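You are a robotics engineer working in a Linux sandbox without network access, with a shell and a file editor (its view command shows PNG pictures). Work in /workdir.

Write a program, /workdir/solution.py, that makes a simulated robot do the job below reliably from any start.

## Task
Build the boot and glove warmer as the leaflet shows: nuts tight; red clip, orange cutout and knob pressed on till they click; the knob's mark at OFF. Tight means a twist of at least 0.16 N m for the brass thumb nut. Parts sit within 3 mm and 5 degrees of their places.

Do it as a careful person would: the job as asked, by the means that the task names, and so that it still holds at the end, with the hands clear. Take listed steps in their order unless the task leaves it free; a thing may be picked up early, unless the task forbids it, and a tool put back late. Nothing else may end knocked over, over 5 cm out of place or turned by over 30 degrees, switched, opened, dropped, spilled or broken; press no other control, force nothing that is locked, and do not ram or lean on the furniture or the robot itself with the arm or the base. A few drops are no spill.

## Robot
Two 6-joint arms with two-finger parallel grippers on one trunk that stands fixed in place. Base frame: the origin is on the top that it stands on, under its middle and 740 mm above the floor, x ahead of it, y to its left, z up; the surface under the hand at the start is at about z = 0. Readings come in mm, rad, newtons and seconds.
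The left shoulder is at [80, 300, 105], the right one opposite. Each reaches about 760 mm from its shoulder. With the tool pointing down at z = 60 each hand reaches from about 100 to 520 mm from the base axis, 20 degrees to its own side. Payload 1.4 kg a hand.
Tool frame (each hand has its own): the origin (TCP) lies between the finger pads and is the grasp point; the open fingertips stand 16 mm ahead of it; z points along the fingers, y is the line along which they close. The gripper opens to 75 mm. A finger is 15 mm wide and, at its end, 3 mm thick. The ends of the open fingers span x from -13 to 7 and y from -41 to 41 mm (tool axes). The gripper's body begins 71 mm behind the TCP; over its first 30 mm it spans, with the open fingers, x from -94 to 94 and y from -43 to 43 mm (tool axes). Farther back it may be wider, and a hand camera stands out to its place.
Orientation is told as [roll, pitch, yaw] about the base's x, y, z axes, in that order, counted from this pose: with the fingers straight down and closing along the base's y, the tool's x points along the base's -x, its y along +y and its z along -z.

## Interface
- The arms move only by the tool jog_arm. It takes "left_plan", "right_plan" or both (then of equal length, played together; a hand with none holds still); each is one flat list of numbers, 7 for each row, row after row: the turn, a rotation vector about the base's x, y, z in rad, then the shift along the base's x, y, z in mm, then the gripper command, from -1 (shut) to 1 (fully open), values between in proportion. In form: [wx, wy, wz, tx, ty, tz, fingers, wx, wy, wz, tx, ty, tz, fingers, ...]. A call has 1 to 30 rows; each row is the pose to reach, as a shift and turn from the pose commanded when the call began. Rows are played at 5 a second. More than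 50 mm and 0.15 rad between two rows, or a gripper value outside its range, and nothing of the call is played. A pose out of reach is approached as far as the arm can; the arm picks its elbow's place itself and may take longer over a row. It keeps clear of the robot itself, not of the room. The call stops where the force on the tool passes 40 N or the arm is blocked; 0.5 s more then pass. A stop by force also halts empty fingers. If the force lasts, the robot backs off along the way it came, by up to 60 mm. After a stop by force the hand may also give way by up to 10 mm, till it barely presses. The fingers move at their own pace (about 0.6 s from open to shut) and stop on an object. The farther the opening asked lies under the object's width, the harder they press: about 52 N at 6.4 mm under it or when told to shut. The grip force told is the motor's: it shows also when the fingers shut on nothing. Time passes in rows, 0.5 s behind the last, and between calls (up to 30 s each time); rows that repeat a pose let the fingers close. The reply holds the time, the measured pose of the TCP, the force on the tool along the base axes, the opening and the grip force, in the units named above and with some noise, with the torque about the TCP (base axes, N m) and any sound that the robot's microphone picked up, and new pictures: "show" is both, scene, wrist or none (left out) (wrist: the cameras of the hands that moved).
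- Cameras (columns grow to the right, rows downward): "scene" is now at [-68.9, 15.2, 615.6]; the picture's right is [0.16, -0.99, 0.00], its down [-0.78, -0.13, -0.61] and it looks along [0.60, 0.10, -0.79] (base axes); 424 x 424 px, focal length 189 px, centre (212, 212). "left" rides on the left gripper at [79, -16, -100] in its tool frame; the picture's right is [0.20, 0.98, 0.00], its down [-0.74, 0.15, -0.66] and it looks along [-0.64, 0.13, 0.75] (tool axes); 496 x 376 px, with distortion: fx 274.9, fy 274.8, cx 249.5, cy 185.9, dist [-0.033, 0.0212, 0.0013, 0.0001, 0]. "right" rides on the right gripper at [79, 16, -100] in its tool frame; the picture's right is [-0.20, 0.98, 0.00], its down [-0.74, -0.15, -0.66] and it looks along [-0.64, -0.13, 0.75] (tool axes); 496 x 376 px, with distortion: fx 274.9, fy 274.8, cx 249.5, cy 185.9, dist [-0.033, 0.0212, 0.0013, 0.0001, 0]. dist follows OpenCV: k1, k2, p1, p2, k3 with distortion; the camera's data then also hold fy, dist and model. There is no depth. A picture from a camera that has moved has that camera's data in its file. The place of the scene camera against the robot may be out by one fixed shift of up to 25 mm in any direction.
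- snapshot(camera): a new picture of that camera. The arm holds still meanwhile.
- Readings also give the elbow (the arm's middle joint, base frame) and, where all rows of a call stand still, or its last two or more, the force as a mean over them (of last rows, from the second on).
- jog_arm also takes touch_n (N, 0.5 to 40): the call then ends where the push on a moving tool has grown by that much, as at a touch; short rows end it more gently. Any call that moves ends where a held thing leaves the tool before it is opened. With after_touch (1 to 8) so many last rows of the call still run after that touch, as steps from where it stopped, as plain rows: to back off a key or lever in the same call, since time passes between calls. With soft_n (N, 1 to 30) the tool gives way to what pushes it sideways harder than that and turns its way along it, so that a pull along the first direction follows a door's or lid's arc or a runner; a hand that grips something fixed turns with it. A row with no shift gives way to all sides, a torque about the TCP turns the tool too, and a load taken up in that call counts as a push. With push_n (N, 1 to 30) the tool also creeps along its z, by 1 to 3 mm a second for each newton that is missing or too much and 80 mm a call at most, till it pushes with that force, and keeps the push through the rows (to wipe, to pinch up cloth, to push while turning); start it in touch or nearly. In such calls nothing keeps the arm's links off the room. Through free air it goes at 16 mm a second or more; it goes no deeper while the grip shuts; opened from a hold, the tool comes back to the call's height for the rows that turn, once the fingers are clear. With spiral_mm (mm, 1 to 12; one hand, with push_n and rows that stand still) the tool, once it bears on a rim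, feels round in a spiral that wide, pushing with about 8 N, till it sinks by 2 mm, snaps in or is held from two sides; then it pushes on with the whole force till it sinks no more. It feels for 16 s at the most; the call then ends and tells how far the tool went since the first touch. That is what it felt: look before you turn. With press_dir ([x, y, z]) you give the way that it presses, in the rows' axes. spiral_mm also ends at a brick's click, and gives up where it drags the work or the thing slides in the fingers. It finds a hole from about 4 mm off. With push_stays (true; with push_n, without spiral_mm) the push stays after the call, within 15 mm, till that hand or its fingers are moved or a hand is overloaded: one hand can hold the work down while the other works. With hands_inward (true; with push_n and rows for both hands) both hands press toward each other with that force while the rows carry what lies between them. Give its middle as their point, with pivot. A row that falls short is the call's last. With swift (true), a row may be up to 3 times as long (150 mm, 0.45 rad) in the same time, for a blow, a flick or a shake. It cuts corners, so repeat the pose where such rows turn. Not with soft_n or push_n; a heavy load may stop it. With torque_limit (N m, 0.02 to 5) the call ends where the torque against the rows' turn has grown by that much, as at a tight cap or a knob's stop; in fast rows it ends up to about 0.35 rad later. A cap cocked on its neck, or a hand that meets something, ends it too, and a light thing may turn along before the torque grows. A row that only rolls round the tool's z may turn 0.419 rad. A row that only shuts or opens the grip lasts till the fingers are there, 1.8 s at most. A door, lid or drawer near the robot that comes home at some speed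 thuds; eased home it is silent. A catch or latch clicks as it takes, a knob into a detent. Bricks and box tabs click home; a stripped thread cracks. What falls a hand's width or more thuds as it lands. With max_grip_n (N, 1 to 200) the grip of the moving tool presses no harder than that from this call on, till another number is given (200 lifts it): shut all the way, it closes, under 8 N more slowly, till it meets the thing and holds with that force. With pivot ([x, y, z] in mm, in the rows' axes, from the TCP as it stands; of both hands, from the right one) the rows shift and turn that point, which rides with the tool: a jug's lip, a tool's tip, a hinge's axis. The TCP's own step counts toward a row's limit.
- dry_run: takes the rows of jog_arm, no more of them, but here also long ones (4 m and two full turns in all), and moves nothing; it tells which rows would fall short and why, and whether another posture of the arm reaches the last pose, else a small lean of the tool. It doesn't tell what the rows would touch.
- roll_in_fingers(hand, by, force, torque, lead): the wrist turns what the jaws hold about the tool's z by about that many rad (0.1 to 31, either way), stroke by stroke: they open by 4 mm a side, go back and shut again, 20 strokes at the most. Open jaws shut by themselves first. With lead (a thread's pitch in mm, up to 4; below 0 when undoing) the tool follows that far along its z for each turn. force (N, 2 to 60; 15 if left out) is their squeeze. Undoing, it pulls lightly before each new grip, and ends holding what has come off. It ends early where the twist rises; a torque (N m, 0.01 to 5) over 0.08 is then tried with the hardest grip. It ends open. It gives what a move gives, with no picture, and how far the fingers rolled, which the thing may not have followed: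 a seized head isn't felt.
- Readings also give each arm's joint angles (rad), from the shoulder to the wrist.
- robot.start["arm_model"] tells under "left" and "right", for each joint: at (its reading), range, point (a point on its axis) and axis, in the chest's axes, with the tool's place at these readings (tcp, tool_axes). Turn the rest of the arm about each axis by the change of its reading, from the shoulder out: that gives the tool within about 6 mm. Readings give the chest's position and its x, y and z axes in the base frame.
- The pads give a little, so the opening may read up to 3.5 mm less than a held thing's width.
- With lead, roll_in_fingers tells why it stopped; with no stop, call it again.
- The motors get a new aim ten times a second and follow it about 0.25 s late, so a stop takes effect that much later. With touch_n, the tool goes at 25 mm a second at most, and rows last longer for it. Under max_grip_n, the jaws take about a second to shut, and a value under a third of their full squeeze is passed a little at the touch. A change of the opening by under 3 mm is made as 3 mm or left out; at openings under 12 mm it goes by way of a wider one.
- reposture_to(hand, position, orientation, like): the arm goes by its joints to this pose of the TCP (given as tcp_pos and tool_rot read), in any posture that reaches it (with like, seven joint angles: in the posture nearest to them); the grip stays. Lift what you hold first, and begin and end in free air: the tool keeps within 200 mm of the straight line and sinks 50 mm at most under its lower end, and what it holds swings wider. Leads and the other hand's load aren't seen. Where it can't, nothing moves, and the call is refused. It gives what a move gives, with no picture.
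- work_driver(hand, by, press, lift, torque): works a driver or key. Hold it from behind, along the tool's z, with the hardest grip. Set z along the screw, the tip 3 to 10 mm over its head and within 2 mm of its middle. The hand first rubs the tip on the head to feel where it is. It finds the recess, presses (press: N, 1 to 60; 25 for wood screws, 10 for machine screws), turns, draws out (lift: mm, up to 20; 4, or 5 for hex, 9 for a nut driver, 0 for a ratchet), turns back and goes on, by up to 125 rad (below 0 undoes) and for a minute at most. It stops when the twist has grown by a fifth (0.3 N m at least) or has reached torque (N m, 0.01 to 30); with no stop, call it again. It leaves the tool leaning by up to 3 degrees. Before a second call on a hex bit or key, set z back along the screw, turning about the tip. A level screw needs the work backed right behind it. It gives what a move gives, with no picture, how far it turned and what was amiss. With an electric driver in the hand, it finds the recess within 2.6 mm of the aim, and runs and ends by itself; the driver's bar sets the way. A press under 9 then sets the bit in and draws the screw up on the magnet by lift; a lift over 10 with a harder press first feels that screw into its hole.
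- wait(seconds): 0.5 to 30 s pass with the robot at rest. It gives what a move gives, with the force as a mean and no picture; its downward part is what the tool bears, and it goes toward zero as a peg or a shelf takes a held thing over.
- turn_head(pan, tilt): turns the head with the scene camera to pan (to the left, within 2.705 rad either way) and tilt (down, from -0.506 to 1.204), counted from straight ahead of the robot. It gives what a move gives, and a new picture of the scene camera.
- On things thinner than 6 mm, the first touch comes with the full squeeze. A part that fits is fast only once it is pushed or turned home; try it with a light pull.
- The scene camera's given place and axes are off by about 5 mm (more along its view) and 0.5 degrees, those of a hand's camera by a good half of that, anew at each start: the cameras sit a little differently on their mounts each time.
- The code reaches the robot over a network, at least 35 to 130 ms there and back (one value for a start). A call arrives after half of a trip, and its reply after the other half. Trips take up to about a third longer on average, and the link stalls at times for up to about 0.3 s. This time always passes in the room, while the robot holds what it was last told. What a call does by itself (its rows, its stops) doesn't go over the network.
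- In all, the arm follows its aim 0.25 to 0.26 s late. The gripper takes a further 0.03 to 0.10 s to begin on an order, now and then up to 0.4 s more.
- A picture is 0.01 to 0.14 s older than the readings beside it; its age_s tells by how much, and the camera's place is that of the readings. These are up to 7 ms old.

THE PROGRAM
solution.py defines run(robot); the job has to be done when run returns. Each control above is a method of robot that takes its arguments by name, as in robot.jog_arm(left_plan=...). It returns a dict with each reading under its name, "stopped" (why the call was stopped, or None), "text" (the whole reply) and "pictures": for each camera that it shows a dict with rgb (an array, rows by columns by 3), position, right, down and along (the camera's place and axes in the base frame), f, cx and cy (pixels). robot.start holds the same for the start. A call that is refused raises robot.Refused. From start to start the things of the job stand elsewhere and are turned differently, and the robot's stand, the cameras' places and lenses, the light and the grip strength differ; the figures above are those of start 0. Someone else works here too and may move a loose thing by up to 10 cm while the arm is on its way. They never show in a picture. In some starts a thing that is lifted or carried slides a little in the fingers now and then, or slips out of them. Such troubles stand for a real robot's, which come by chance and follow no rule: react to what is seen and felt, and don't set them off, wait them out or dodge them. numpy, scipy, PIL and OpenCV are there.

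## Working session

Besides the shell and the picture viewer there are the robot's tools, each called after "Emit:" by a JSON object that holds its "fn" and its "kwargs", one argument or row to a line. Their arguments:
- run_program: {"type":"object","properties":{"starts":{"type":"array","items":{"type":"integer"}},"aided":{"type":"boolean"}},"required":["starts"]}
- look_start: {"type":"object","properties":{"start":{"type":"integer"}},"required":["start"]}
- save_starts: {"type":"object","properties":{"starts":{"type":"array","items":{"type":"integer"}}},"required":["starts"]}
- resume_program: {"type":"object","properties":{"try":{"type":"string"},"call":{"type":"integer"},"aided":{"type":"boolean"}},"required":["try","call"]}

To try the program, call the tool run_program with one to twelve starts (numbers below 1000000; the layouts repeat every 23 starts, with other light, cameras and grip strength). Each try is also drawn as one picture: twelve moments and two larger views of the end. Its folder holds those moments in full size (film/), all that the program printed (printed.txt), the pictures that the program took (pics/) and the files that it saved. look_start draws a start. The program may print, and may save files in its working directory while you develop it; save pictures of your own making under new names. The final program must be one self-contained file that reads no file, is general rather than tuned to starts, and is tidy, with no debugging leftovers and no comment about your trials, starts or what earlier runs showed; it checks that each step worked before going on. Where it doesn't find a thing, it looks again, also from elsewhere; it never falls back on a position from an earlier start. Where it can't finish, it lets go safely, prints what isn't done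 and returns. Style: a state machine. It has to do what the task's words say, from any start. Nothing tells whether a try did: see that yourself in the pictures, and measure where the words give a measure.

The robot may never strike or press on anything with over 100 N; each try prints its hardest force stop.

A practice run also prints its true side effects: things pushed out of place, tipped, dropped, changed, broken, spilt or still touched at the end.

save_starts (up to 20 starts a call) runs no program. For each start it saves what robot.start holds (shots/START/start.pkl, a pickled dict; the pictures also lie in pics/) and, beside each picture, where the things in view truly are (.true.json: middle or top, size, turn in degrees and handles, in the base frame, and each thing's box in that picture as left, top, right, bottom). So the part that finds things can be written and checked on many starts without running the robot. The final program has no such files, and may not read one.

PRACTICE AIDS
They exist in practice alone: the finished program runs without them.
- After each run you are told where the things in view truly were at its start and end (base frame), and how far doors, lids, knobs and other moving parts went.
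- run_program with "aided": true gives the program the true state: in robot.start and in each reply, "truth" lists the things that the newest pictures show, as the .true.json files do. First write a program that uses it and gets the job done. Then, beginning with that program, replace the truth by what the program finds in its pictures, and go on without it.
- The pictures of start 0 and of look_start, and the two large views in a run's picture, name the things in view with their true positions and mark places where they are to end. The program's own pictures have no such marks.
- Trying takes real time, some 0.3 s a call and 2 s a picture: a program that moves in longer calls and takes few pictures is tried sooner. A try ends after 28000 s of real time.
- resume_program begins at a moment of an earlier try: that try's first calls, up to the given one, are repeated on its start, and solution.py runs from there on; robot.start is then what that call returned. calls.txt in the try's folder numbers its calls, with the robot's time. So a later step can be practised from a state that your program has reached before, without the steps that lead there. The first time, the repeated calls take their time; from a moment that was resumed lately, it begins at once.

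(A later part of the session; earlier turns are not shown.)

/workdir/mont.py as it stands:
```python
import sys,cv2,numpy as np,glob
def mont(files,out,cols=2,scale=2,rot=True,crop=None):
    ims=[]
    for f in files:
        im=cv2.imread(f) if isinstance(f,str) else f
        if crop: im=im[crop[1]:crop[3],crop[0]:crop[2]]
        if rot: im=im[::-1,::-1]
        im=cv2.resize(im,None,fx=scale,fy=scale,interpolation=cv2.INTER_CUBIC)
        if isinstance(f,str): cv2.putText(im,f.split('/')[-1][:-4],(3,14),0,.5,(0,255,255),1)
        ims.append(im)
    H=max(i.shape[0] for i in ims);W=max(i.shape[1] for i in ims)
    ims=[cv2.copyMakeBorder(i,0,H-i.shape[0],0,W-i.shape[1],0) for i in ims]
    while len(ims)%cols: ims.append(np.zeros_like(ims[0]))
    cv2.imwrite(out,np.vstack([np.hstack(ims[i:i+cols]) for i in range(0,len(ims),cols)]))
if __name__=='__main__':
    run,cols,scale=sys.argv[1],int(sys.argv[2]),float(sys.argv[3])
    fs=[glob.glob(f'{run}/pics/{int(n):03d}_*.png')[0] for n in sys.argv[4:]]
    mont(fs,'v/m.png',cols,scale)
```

```bash
cd /workdir && cat src/b_solid.py src/c_models.py
```

```text
# ---------------------------------------------------------------- solid models

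class Box:
    """A box along the axes of its solid, with rounded edges."""

    def __init__(self, xs, ys, zs, colour=None, fillet=0.0, drawn=True, solid=True):
        self.lo, self.hi = np.sort(np.array([xs, ys, zs], float)).T
        self.colour, self.fillet, self.drawn, self.solid = colour, fillet, drawn, solid

    def distance(self, points):
        d = np.abs(points - (self.lo + self.hi) / 2) - (self.hi - self.lo) / 2
        return norm(np.maximum(d, 0)) + np.minimum(d.max(-1), 0)

    def entry(self, start, ray, inset=0.0):
        """How far along its ray each start enters the box; infinite where it misses."""
        inset = np.minimum(inset, (self.hi - self.lo) / 2)
        a, b = (self.lo + inset - start) / ray, (self.hi - inset - start) / ray
        near = np.maximum(np.minimum(a, b).max(-1), 0)
        return np.where(near < np.maximum(a, b).min(-1), near, np.inf)

    def rims(self, spacing):
        """Points on the edges, with the normals of the two faces that meet there."""
        size = self.hi - self.lo
        for k in np.flatnonzero(size > 4):
            count = max(1, int((size[k] - 3) / spacing))
            along = self.lo[k] + 1.5 + (size[k] - 3) * (np.arange(count) + 0.5) / count
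            i, j = (k + 1) % 3, (k + 2) % 3
            for u, v in itertools.product((-1, 1), repeat=2):
                points = np.tile(np.where(u * np.eye(3)[i] + v * np.eye(3)[j] > 0, self.hi, self.lo), (count, 1))
                points[:, k] = along
                yield points, u * np.eye(3)[i], v * np.eye(3)[j], self.fillet

    def flanks(self, eye, spacing):
        return ()


class Tube:
    """An upright cylinder, hollow if it has a bore. Its top may be rounded more than its foot."""

    def __init__(self, radius, zs, colour=None, bore=0.0, xy=(0, 0), fillet=0.0, dome=None, drawn=True, solid=True):
        self.radius, self.bore, self.xy = radius, bore, np.array(xy, float)
        self.lo, self.hi = np.r_[self.xy - radius, zs[0]], np.r_[self.xy + radius, zs[1]]
        self.colour, self.fillet, self.drawn, self.solid = colour, fillet, drawn, solid
        self.dome = fillet if dome is None else dome

    def distance(self, points):
        r = norm(points[..., :2] - self.xy)
        across = np.maximum(r - self.radius, self.bore - r if self.bore else -np.inf)
        along = np.maximum(self.lo[2] - points[..., 2], points[..., 2] - self.hi[2])
        return np.hypot(np.maximum(across, 0), np.maximum(along, 0)) + np.minimum(np.maximum(across, along), 0)

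    def entry(self, start, ray, inset=0.0):
        offset, flat = start[..., :2] - self.xy, ray[..., :2]
        square = (flat ** 2).sum(-1)
        nearest = -(offset * flat).sum(-1) / square

        def chord(radius):
            half = np.sqrt(np.maximum(nearest ** 2 - ((offset ** 2).sum(-1) - radius ** 2) / square, 0))
            return nearest - half, nearest + half

        top = self.hi[2] - inset - (0.75 * self.dome if self.dome > 3 else 0)
        a, b = (self.lo[2] + inset - start[..., 2]) / ray[..., 2], (top - start[..., 2]) / ray[..., 2]
        first, last = chord(self.radius - inset)
        near, far = np.maximum(np.maximum(np.minimum(a, b), first), 0), np.minimum(np.maximum(a, b), last)
        if self.bore:
            first, last = chord(self.bore + inset)
            near = np.where((near >= first) & (near < last), last, near)
        return np.where(near < far, near, np.inf)

    def rims(self, spacing):
        for radius, outward in ((self.radius, 1), (self.bore, -1)):
            if radius:
                count = 4 * max(3, int(np.pi / 2 * radius / spacing))
                radial = about(Z, (np.arange(count) + 0.5) * 2 * np.pi / count) @ X
                for z, up in ((self.lo[2], -Z), (self.hi[2], Z)):
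                    fillet = 0 if outward < 0 else self.dome if up[2] > 0 else self.fillet
                    yield np.r_[self.xy, z] + radius * radial, outward * radial, up, fillet

    def flanks(self, eye, spacing):
        """Points and normals on the two straight outlines, as seen from the eye."""
        toward = eye[:2] - self.xy
        low, high = self.lo[2] + self.fillet, self.hi[2] - self.dome
        count = max(1, round((high - low) / spacing))
        for side in (-1, 1):
            normal = about(Z, heading(toward) + side * np.arccos(min(1, self.radius / norm(toward)))) @ X
            heights = low + (high - low) * (np.arange(count) + 0.5) / count
            yield np.r_[self.xy, 0] + self.radius * normal + np.outer(heights, Z), np.tile(normal, (count, 1))


class Solid:
    """A rigid union of boxes and tubes. A piece that isn't solid is a marking or a hole on another."""

    def __init__(self, *pieces, spacing=2.5):
        self.pieces, self.spacing = pieces, spacing
        self.bulk = [piece for piece in pieces if piece.solid]
        self.lo = np.min([piece.lo for piece in pieces], 0)
        self.hi = np.max([piece.hi for piece in pieces], 0)
        self.corners = np.array(list(itertools.product(*zip(self.lo, self.hi))))

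    def distance(self, points):
        return np.min([piece.distance(points) for piece in self.bulk], 0)

    def hides(self, points, eye, slack=0.1):
        """Which points the solid hides from the eye (both in its own frame)."""
        ray = eye - points + 1e-7
        return np.any([piece.entry(points, ray, slack + 0.45 * piece.fillet) < 1 for piece in self.bulk], 0)

    @cached_property
    def rims(self):
        rows = []
        for piece in self.pieces:
            for points, n1, n2, fillet in piece.rims(self.spacing) if piece.drawn else ():
                n1, n2 = np.broadcast_to(n1, points.shape), np.broadcast_to(n2, points.shape)
                around = points + 0.5 * np.array([n1 - n2, n2 - n1, n1 + n2])
                filled = np.zeros(around.shape[:2], bool)
                for other in self.bulk if piece.solid else ():
                    if other.colour == piece.colour:
                        filled |= other.distance(around) < 0
                flush = filled.sum(0) % 2 == 1
                rows.append(np.c_[points, n1, n2, np.full(len(points), fillet)][~flush])
        return np.vstack(rows)

    def edges(self, eye):
        """Points, tangents and outward normals of the edges that show from the eye."""
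        points, n1, n2, fillet = np.split(self.rims, [3, 6, 9], 1)
        core = points - fillet * (n1 + n2)
        sight = unit(eye - core)
        a, b = (n1 * sight).sum(1, keepdims=True), (n2 * sight).sum(1, keepdims=True)
        outline = a * b < 0
        normals = unit(np.where(outline, np.abs(b) * n1 + np.abs(a) * n2, n1 + n2))
        tangents = np.where(outline & (fillet > 3), np.cross(normals, sight), np.cross(n1, n2))
        keep = (outline | (a > 0) & (fillet < 3))[:, 0]
        found = [((core + fillet * normals)[keep], tangents[keep], normals[keep])]
        for piece in self.bulk:
            for points, normals in piece.flanks(eye, self.spacing) if piece.drawn else ():
                found.append((points, np.tile(Z, (len(points), 1)), normals))
        points, tangents, normals = (np.vstack(column) for column in zip(*found))
        seen = ~self.hides(points + 0.05 * normals, eye)
        return points[seen], tangents[seen], normals[seen]


class Hull:
    """The convex hull of some points. It only hides things and gets in their way."""
    colour, fillet, drawn, solid = None, 0.0, False, True

    def __init__(self, points):
        self.points = np.array(points, float)
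        self.lo, self.hi = self.points.min(0), self.points.max(0)
        self.planes = np.unique(ConvexHull(self.points).equations.round(6), axis=0)

    def distance(self, points):
        return (points @ self.planes[:, :3].T + self.planes[:, 3]).max(-1)

    def entry(self, start, ray, inset=0.0):
        rate = ray @ self.planes[:, :3].T
        crossing = -(start @ self.planes[:, :3].T + self.planes[:, 3] + inset) / rate
        near = np.maximum(np.where(rate < 0, crossing, 0).max(-1), 0)
        return np.where(near < np.where(rate > 0, crossing, np.inf).min(-1), near, np.inf)


# ---------------------------------------------------------------- the kit and the hand

BOARD_TOP = 6.0
FLOOR, RIM, CONSOLE_TOP, GUIDE_TOP = 12.0, 66.0, 36.0, 28.0
SPINDLE, SOCKET, SHAFT = (0, 62), (54, 5), (-110, 0)
STUDS = ((0, 108), (0, -108))
SLOTS = {"heater": (5, 12.6), "dust filter": (-36, 6.6), "charcoal filter": (-72, 8.6)}


def case_solid():
    pieces = [Box((-130, -80), (-65, 65), (BOARD_TOP, CONSOLE_TOP), "grey", fillet=1.0),
              Box((-127, -82), (-60, 60), (CONSOLE_TOP - 0.01, CONSOLE_TOP), "dark", solid=False),
              Box((-76, 76), (-126, 126), (BOARD_TOP, FLOOR), drawn=False),
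              Tube(14, (FLOOR, 22), xy=SPINDLE), Tube(3, (22, 56), xy=SPINDLE),
              Tube(11.5, (FLOOR, 22), bore=8.5, xy=SOCKET), Tube(3, (CONSOLE_TOP, 46), xy=SHAFT)]
    for s in (-1, 1):
        pieces += [Box((76 * s, 80 * s), (-120, 120), (BOARD_TOP, RIM), "grey", fillet=1.0),
                   Box((-70, 70), (126 * s, 130 * s), (BOARD_TOP, RIM), "grey", fillet=1.0)]
        pieces += [Tube(10, (BOARD_TOP, RIM), "grey", xy=(70 * s, 120 * t), drawn=False) for t in (-1, 1)]
        for y, half in SLOTS.values():
            pieces.append(Box((28.6 * s, 31.6 * s), (y - half - 3, y + half + 3), (FLOOR, GUIDE_TOP), "guide"))
            pieces += [Box((12.4 * s, 28.6 * s), (y + half * t, y + (half + 3) * t), (FLOOR, GUIDE_TOP), "guide")
                       for t in (-1, 1)]
    for stud in STUDS:
        pieces += [Tube(7, (FLOOR, RIM), xy=stud), Tube(4, (RIM, 88), xy=stud)]
    return Solid(*pieces, spacing=3.0)


CASE = case_solid()
BOARD = Solid(Box((-155, 155), (-425, 425), (0, BOARD_TOP), "board"), spacing=8.0)

# A finger in sections: tool z, front and back along tool x, thickness.
FINGER = np.array([[16.5, 6.5, -6, 2.8], [-12, 6.5, -25, 6.6], [-48, 7, -58, 23], [-64, 8.5, -94, 24]])


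def hand_solid(opening):
    pieces = [Hull(list(itertools.product((8.5, -94), (-62, 62), (-63, -100))))]
    for side, k in itertools.product((-1, 1), range(len(FINGER) - 1)):
        pieces.append(Hull([(x, side * (opening / 2 + y), z) for z, front, back, thick in FINGER[k:k + 2]
                            for x in (front, back) for y in (0, thick)]))
    return Solid(*pieces)
```

```bash
cd /workdir && cat src/d_view.py; cat build.py; cat old.py; cat t5.py
```

```text
# ---------------------------------------------------------------- pictures and edge fitting

def camera_of(picture):
    """The pose of a picture's camera as the robot reads it."""
    u, _, vt = np.linalg.svd(np.array([picture["right"], picture["down"], picture["along"]], float).T)
    return pose(picture["position"], u @ vt)


class View:
    """A picture with the pose of its camera; for a hand's camera also the hand and its joint angles."""

    def __init__(self, picture, camera, hand=None, q=None, drift=None, tool=None, opening=0.0):
        self.rgb, self.camera, self.hand, self.q, self.drift = picture["rgb"], camera, hand, q, drift
        self.focal = np.array([picture["f"], picture.get("fy", picture["f"])], float)
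        self.centre = np.array([picture["cx"], picture["cy"]], float)
        self.lens = np.array(picture.get("dist", np.zeros(5)), float)
        self.size = np.array(self.rgb.shape[1::-1])
        self.fingers = None if tool is None else hand_solid(opening)
        self.tool_in_camera = None if tool is None else inv(camera) @ tool

    @property
    def eye(self):
        return at(self.camera)

    @property
    def tool(self):
        return self.camera @ self.tool_in_camera

    def project(self, points):
        """Pixels of points; those behind the camera or far to its side land outside the picture."""
        local = (points - self.eye) @ axes(self.camera)
        flat = local[..., :2] / np.maximum(local[..., 2:], np.maximum(norm(local[..., :2])[..., None] / 3, 1e-3))
        x, y, r2 = flat[..., 0], flat[..., 1], (flat ** 2).sum(-1)
        k1, k2, p1, p2, k3 = self.lens
        skew = np.stack([2 * p1 * x * y + p2 * (r2 + 2 * x * x), p1 * (r2 + 2 * y * y) + 2 * p2 * x * y], -1)
        return (flat * (1 + r2 * (k1 + r2 * (k2 + r2 * k3)))[..., None] + skew) * self.focal + self.centre

    def rays(self, pixels):
        pixels = np.asarray(pixels, float)
        flat = cv2.undistortPoints(((pixels - self.centre) / self.focal).reshape(-1, 1, 2), np.eye(3), self.lens)
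        return unit(np.c_[flat[:, 0], np.ones(len(flat))] @ axes(self.camera).T).reshape(pixels.shape[:-1] + (3,))

    def on_plane(self, pixels, height):
        rays = self.rays(pixels)
        return self.eye + rays * (height - self.eye[2]) / np.minimum(rays[..., 2:], -1e-3)

    def framed(self, pixels, border=3):
        return ((pixels > border) & (pixels < self.size - 1 - border)).all(-1)

    def shows(self, points, others=()):
        """Which points are in the picture and hidden neither by the hand nor by the other (solid, pose) pairs."""
        seen = self.framed(self.project(points))
        for solid, T, slack in [(s, T, 0.1) for s, T in others] + (
                [(self.fingers, self.tool, -1.0)] if self.fingers else []):
            if seen.any():
                back = inv(T)
                seen[seen] = ~solid.hides(carry(back, points[seen]), carry(back, [self.eye])[0], slack)
        return seen

    @cached_property
    def slopes(self):
        smooth = cv2.GaussianBlur(self.rgb.astype(np.float32), (0, 0), 0.6)
        return cv2.Scharr(smooth, -1, 1, 0, scale=1 / 32), cv2.Scharr(smooth, -1, 0, 1, scale=1 / 32)

    @cached_property
    def grain(self):
        """The slope that mere noise has in this picture."""
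        return max(0.8, float(np.median(np.sqrt((self.slopes[0][::4, ::4] ** 2).mean(-1)))))

    @cached_property
    def edge_maps(self):
        """Blurred edge strength for each of eight directions."""
        maps = []
        for angle in np.arange(8) * np.pi / 8:
            across = np.sqrt(((self.slopes[0] * np.cos(angle) + self.slopes[1] * np.sin(angle)) ** 2).mean(-1))
            along = np.sqrt(((self.slopes[1] * np.cos(angle) - self.slopes[0] * np.sin(angle)) ** 2).mean(-1))
            strength = np.clip((across - along - self.grain) / (4 * self.grain), 0, 1).astype(np.float32)
            maps.append(cv2.GaussianBlur(strength, (0, 0), 2.0) - cv2.GaussianBlur(strength, (0, 0), 9.0))
        return np.array(maps)

    def edge_samples(self, solid, T, others=()):
        """Points, pixels and picture normals of a solid's visible edges, and each pixel's rate across its edge."""
        points, tangents, _ = solid.edges(carry(inv(T), [self.eye])[0])
        points, tangents = carry(T, points), tangents @ axes(T).T
        seen = self.shows(points, others)
        points, tangents = points[seen], tangents[seen]
        pixels = self.project(points)
        rates = (self.project(points[:, None] + 0.01 * np.eye(3)) - pixels[:, None]) * 100
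        along = unit(np.einsum("nk,nkj->nj", tangents, rates))
        normals = np.c_[-along[:, 1], along[:, 0]]
        return points, pixels, normals, np.einsum("nkj,nj->nk", rates, normals)

    def edge_peaks(self, pixels, normals, reach):
        """Offsets and weights of the three strongest edges across each sample."""
        steps = np.arange(-reach - 0.5, reach + 0.6, 0.5)
        grid = (pixels[:, None] + normals[:, None] * steps[:, None]).astype(np.float32)
        slope = sum(cv2.remap(s, grid[..., 0], grid[..., 1], cv2.INTER_CUBIC) * normals[:, k, None, None]
                    for k, s in enumerate(self.slopes))
        slope = np.sqrt((slope ** 2).mean(-1))
        before, here, after = slope[:, :-2], slope[:, 1:-1], slope[:, 2:]
        peaks = np.where((here > before) & (here >= after), here, 0)
        offsets = steps[1:-1] + 0.25 * (before - after) / np.minimum(before - 2 * here + after, -1e-6)
        best = np.argsort(-peaks, 1)[:, :3]
        peaks, offsets = np.take_along_axis(peaks, best, 1), np.take_along_axis(offsets, best, 1)
        weights = np.clip((peaks / self.grain - 1.5) / 4, 0, 1) * np.sqrt(peaks / np.maximum(peaks[:, :1], 1e-6))
        return np.where(peaks > 0, offsets, 0), weights


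@dataclass
class Fit:
    T: np.ndarray
    info: np.ndarray      # what the pictures tell about a nudge of T
    support: float        # share of the edge samples that lie on an edge of the picture
    count: int


def fit_edges(views, solids, T, info, others=(), reaches=(4, 2, 1.5), start=None):
    """Fits the pose of solids that share a frame to the edges in the views.

    T is the expected pose and info the inverse covariance of its nudge. The search begins at start, or at T.
    """
    current = T if start is None else start
    seen, support, count = np.zeros((6, 6)), 0.0, 0
    for reach in reaches:
        rows, offsets, weights = [], [], []
        for view, solid in itertools.product(views, solids):
            rest = [(other, current) for other in solids if other is not solid]
            points, pixels, normals, rates = view.edge_samples(solid, current, list(others) + rest)
            if len(points):
                offset, weight = view.edge_peaks(pixels, normals, reach)
                rows.append(np.c_[np.cross(points - at(current), rates), rates])
                offsets.append(offset)
                weights.append(weight)
        if not rows:
            return Fit(current, np.zeros((6, 6)), 0.0, 0)
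        rows, offsets, weights = np.vstack(rows), np.vstack(offsets), np.vstack(weights)
        step, so_far = np.zeros(6), gap(T, current)
        for spread in np.geomspace(reach / 2, max(0.45, reach / 6), 6):
            misses = offsets - (rows @ step)[:, None]
            likely = weights * np.exp(-0.5 * (misses / spread) ** 2)
            share = likely / (likely.sum(1, keepdims=True) + 0.25)
            seen = rows.T @ (rows * share.sum(1, keepdims=True))
            step = np.linalg.solve(seen + info, rows.T @ (share * offsets).sum(1) - info @ so_far)
        current = nudged(current, step)
        misses = offsets - (rows @ step)[:, None]
        support, count = float((weights * np.exp(-0.5 * (misses / 0.7) ** 2)).max(1).mean()), len(rows)
    return Fit(current, seen, support, count)


def certainty(turns, shifts, rot=np.eye(3)):
    """Inverse covariance of a nudge from its standard deviations (degrees, mm) along the axes rot."""
    both = np.kron(np.eye(2), rot)
    return both @ np.diag(np.r_[rad(np.broadcast_to(turns, 3)), np.broadcast_to(shifts, 3)] ** -2.0) @ both.T


def lever(arm):
    """Turns a nudge about one point into the same nudge about a point that lies arm further."""
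    out = np.eye(6)
    out[3:, :3] = np.cross(np.eye(3), arm).T
    return out


def scan_camera(view, solids, T, span):
    """Camera poses, turned by up to span pixels, from which the solids' edges fall best on the picture's."""
    found = [view.edge_samples(solid, T) for solid in solids]
    pixels, normals = (np.vstack([f[k] for f in found]) for k in (1, 2))
    if len(pixels) < 60:
        return []
    pick = np.linspace(0, len(pixels) - 1, min(len(pixels), 350)).astype(int)
    pixels, bins = pixels[pick], np.round(heading(normals[pick]) * 8 / np.pi).astype(int) % 8
    pans = np.stack(np.meshgrid(*[np.arange(-span, span + 1, 3.0)] * 2), -1).reshape(-1, 2) / view.focal
    flat = (pixels - view.centre) / view.focal
    ranked = []
    for roll, zoom in itertools.product(rad([-3, -1.5, 0, 1.5, 3]), (0.96, 1, 1.04)):
        rots = turn(np.c_[pans[:, 1], -pans[:, 0], np.full(len(pans), roll)])
        local = np.c_[flat.mean(0) + (flat - flat.mean(0)) * zoom, np.ones(len(flat))] @ rots
        spots = np.round(local[..., :2] / local[..., 2:] * view.focal + view.centre).astype(int)
        inside = view.framed(spots, 0)
        spots = np.clip(spots, 0, view.size - 1)
        scores = (view.edge_maps[bins, spots[..., 1], spots[..., 0]] * inside).mean(1)
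        closer = (at(T) - view.eye) * (1 - 1 / zoom)
        ranked.append((scores.max(), pose(view.eye + closer, axes(view.camera) @ rots[scores.argmax()])))
    return [camera for _, camera in sorted(ranked, key=lambda entry: -entry[0])[:4]]


# ---------------------------------------------------------------- self-calibration

class Calibration:
    """Where the tools and cameras truly are, learnt from every picture of the case.

    For each arm: the joints' zero errors, their give under the arm's weight, their play and the camera's mount.
    The last three unknowns are the case's heading and place.
    """
    ARM_MEAN = np.r_[np.zeros(6), [0, 0.001, 0.001, 0.012, 0.012, 0], [0.002, 0, 0, 0.001, 0.001, 0.001], np.zeros(6)]
    ARM_SPREAD = np.r_[[0.015, 0.02, 0.02, 0.05, 0.04, 0.03], [1e-6, 5e-4, 5e-4, 0.005, 0.005, 1e-6],
                       [0.001, 4e-4, 4e-4, 7e-4, 7e-4, 7e-4], [0.007] * 3, [2.0] * 3]
    UNMODELLED = np.diag(np.r_[rad([0.08] * 3), [0.35] * 3] ** 2)

    def __init__(self, mounts, case):
        self.mounts, self.sightings = mounts, []
        self.prior = np.r_[self.ARM_MEAN, self.ARM_MEAN, heading(axes(case) @ X), at(case)[:2]]
        self.spread = np.r_[self.ARM_SPREAD, self.ARM_SPREAD, 0.03, 20, 20]
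        self.values, self.covariance = self.prior.copy(), np.diag(self.spread ** 2)

    @staticmethod
    def _own(hand, values):
        start = 24 * HANDS.index(hand)
        return np.split(values[..., start:start + 24], 4, -1)

    @staticmethod
    def _case(values):
        return pose(values[..., -2:] @ np.eye(2, 3), about(Z, values[..., -3]))

    @property
    def case(self):
        return self._case(self.values)

    def bend(self, hand, q, drift=0.0, values=None):
        """What to add to read joint angles to get the true ones; drift is the way that each last moved."""
        zero, give, play, _ = self._own(hand, self.values if values is None else values)
        return zero + give * weight_torque(hand, q) - play * drift

    def mount(self, hand, values=None):
        error = self._own(hand, self.values if values is None else values)[3]
        return self.mounts[hand] @ pose(error[..., 3:], turn(error[..., :3]))

    def camera(self, hand, q, drift, values=None):
        return forward(hand, q + self.bend(hand, q, drift, values)) @ self.mount(hand, values)

    def _case_seen(self, hand, q, drift):
        """The camera's pose in the case's frame, and how its nudge follows the unknowns."""
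        steps = 1e-3 * self.spread
        values = (self.values + np.r_[np.zeros((1, len(steps))), np.diag(steps)])[:, None]
        seen = inv(self._case(values)) @ self.camera(hand, q, drift, values)
        return seen[0], np.moveaxis(gap(seen[:1], seen[1:]), 0, -1) / steps

    def doubt(self, view):
        """Covariance of the nudge of the view's camera against the case, in the case's axes."""
        rates = self._case_seen(view.hand, view.q[None], view.drift[None])[1][0]
        return rates @ self.covariance @ rates.T + self.UNMODELLED

    def sight(self, view, solids, others=()):
        """Finds the view's camera from the solids, which lie in the case's frame. Gives a Fit of the camera."""
        case, expected, doubt = self.case, view.camera, self.doubt(view)
        both = np.kron(np.eye(2), axes(case))
        to_case = lever(at(case) - at(expected)) @ both
        info = np.linalg.inv(4 * to_case @ doubt @ to_case.T)
        slack = view.focal[0] * np.sqrt(np.trace(doubt[:3, :3]) + np.trace(doubt[3:, 3:]) / 300 ** 2)
        starts = scan_camera(view, solids, case, min(54, 3 * np.ceil(slack))) if slack > 3 else [expected]
        fits = []
        for start in starts:
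            moved = expected @ inv(start)
            fits.append(fit_edges([view], solids, case, info, [(s, moved @ T) for s, T in others],
                                  (7, 4, 2.5, 1.5) if slack > 3 else (4, 2, 1.5), moved @ case))
        if not fits:
            return Fit(expected, np.zeros((6, 6)), 0.0, 0)
        best = max(fits, key=lambda fit: fit.support)
        return Fit(case @ inv(best.T) @ expected, to_case.T @ best.info @ to_case, best.support, best.count)

    def learn(self, view, fit):
        """Adds a sighting of the case and solves for the unknowns again."""
        info = np.linalg.inv(np.linalg.inv(fit.info / 4 + 1e-6 * np.eye(6)) + self.UNMODELLED)
        self.sightings.append((view.hand, view.q, view.drift, inv(self.case) @ fit.T, info))
        for _ in range(2):
            normal, pull = np.diag(self.spread ** -2), (self.prior - self.values) / self.spread ** 2
            for hand in HANDS:
                own = [sighting[1:] for sighting in self.sightings if sighting[0] == hand]
                if own:
                    q, drift, seen, info = (np.array(column) for column in zip(*own))
                    expected, rates = self._case_seen(hand, q, drift)
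                    miss = gap(expected, seen)
                    trust = info / (1 + np.einsum("ni,nij,nj->n", miss, info, miss) / 40)[:, None, None] ** 0.5
                    weighted = np.einsum("nik,nij->nkj", rates, trust)
                    normal = normal + np.einsum("nkj,njl->kl", weighted, rates)
                    pull = pull + np.einsum("nkj,nj->k", weighted, miss)
            self.covariance = np.linalg.inv(normal)
            self.values = self.values + self.covariance @ pull
import glob,sys
src=''.join(open(f).read() for f in sorted(glob.glob('/workdir/src/*.py')))
open('/workdir/core.py','w').write(src)
if len(sys.argv)>1 and sys.argv[1]=='final': open('/workdir/solution.py','w').write(src)
"""Turns logs of the early probes into Views (development only)."""
import pickle,numpy as np,cv2
import core as c,kin
from core import *
np.set_printoptions(precision=2,suppress=True,linewidth=190)
def toq(h,L): return inverse(h,pose(L[h+'_tcp_pos'],kin.rpy2R(L[h+'_tool_rot'])))
def load(run):
    s,l=pickle.load(open(f'runs/{run}/log.pkl','rb'));out=[]
    mounts={h:inv(forward(h,toq(h,s)))@camera_of(s['pictures'][h]) for h in HANDS}
    prev={h:toq(h,s) for h in HANDS};drift={h:np.zeros(6) for h in HANDS}
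    for e in l:
        for h in HANDS:
            q=toq(h,e['last']);drift[h]=np.clip(drift[h]+(q-prev[h])/.004,-1,1);prev[h]=q
        if e['name']=='snapshot' and e['k']['camera']!='scene':
            h=e['k']['camera'];out.append(dict(h=h,pic=e['r']['pictures'][h],q=prev[h],drift=drift[h].copy(),w=e['last'][h+'_gripper_width'],e=e))
    return mounts,out
def mk(cal,o):
    cam=cal.camera(o['h'],o['q'],o['drift']);return View(o['pic'],cam,o['h'],o['q'],o['drift'],cam@inv(cal.mount(o['h'])),o['w'])
def draw(v,items,sc=2,others=()):
    im=cv2.resize(v.rgb[:,:,::-1],None,fx=sc,fy=sc,interpolation=cv2.INTER_CUBIC)
    for s,T in items:
        for u in v.edge_samples(s,T,others)[1]: cv2.circle(im,tuple(int(x) for x in ((u+.5)*sc-.5)*16),11,(0,0,255),-1,cv2.LINE_AA,4)
    return im
from old import *
import time
from mont import mont
for run,cy,sel in [('005_start5',205,range(60)),('006_start0',5,list(range(12))+list(range(44,52)))]:
    mounts,O=load(run);cal=Calibration(mounts,pose([352,cy-9,0],about(Z,.02)))
    for n,i in enumerate(sel):
        t=time.time();v=mk(cal,O[i]);f=cal.sight(v,[CASE,BOARD]);g=gap(v.camera,f.T)
        if f.support>.3: cal.learn(v,f)
        if n<8 or n%8==4: print(i,round(f.support,2),f.count,np.degrees(g[:3]),g[3:],cal.values[-3:]*[57.3,1,1],round(time.time()-t,2))
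    for k in(0,24): print((cal.values[k:k+24]*np.r_[[1000]*21,1,1,1]).reshape(4,6).round(1).tolist())
    print('sd',(np.sqrt(np.diag(cal.covariance))[:24]*np.r_[[1000]*21,1,1,1]).reshape(4,6).round(1).tolist(),np.sqrt(np.diag(cal.covariance))[-3:])
    pickle.dump(cal.values,open(f'runs/{run}/cal.pkl','wb'))
```

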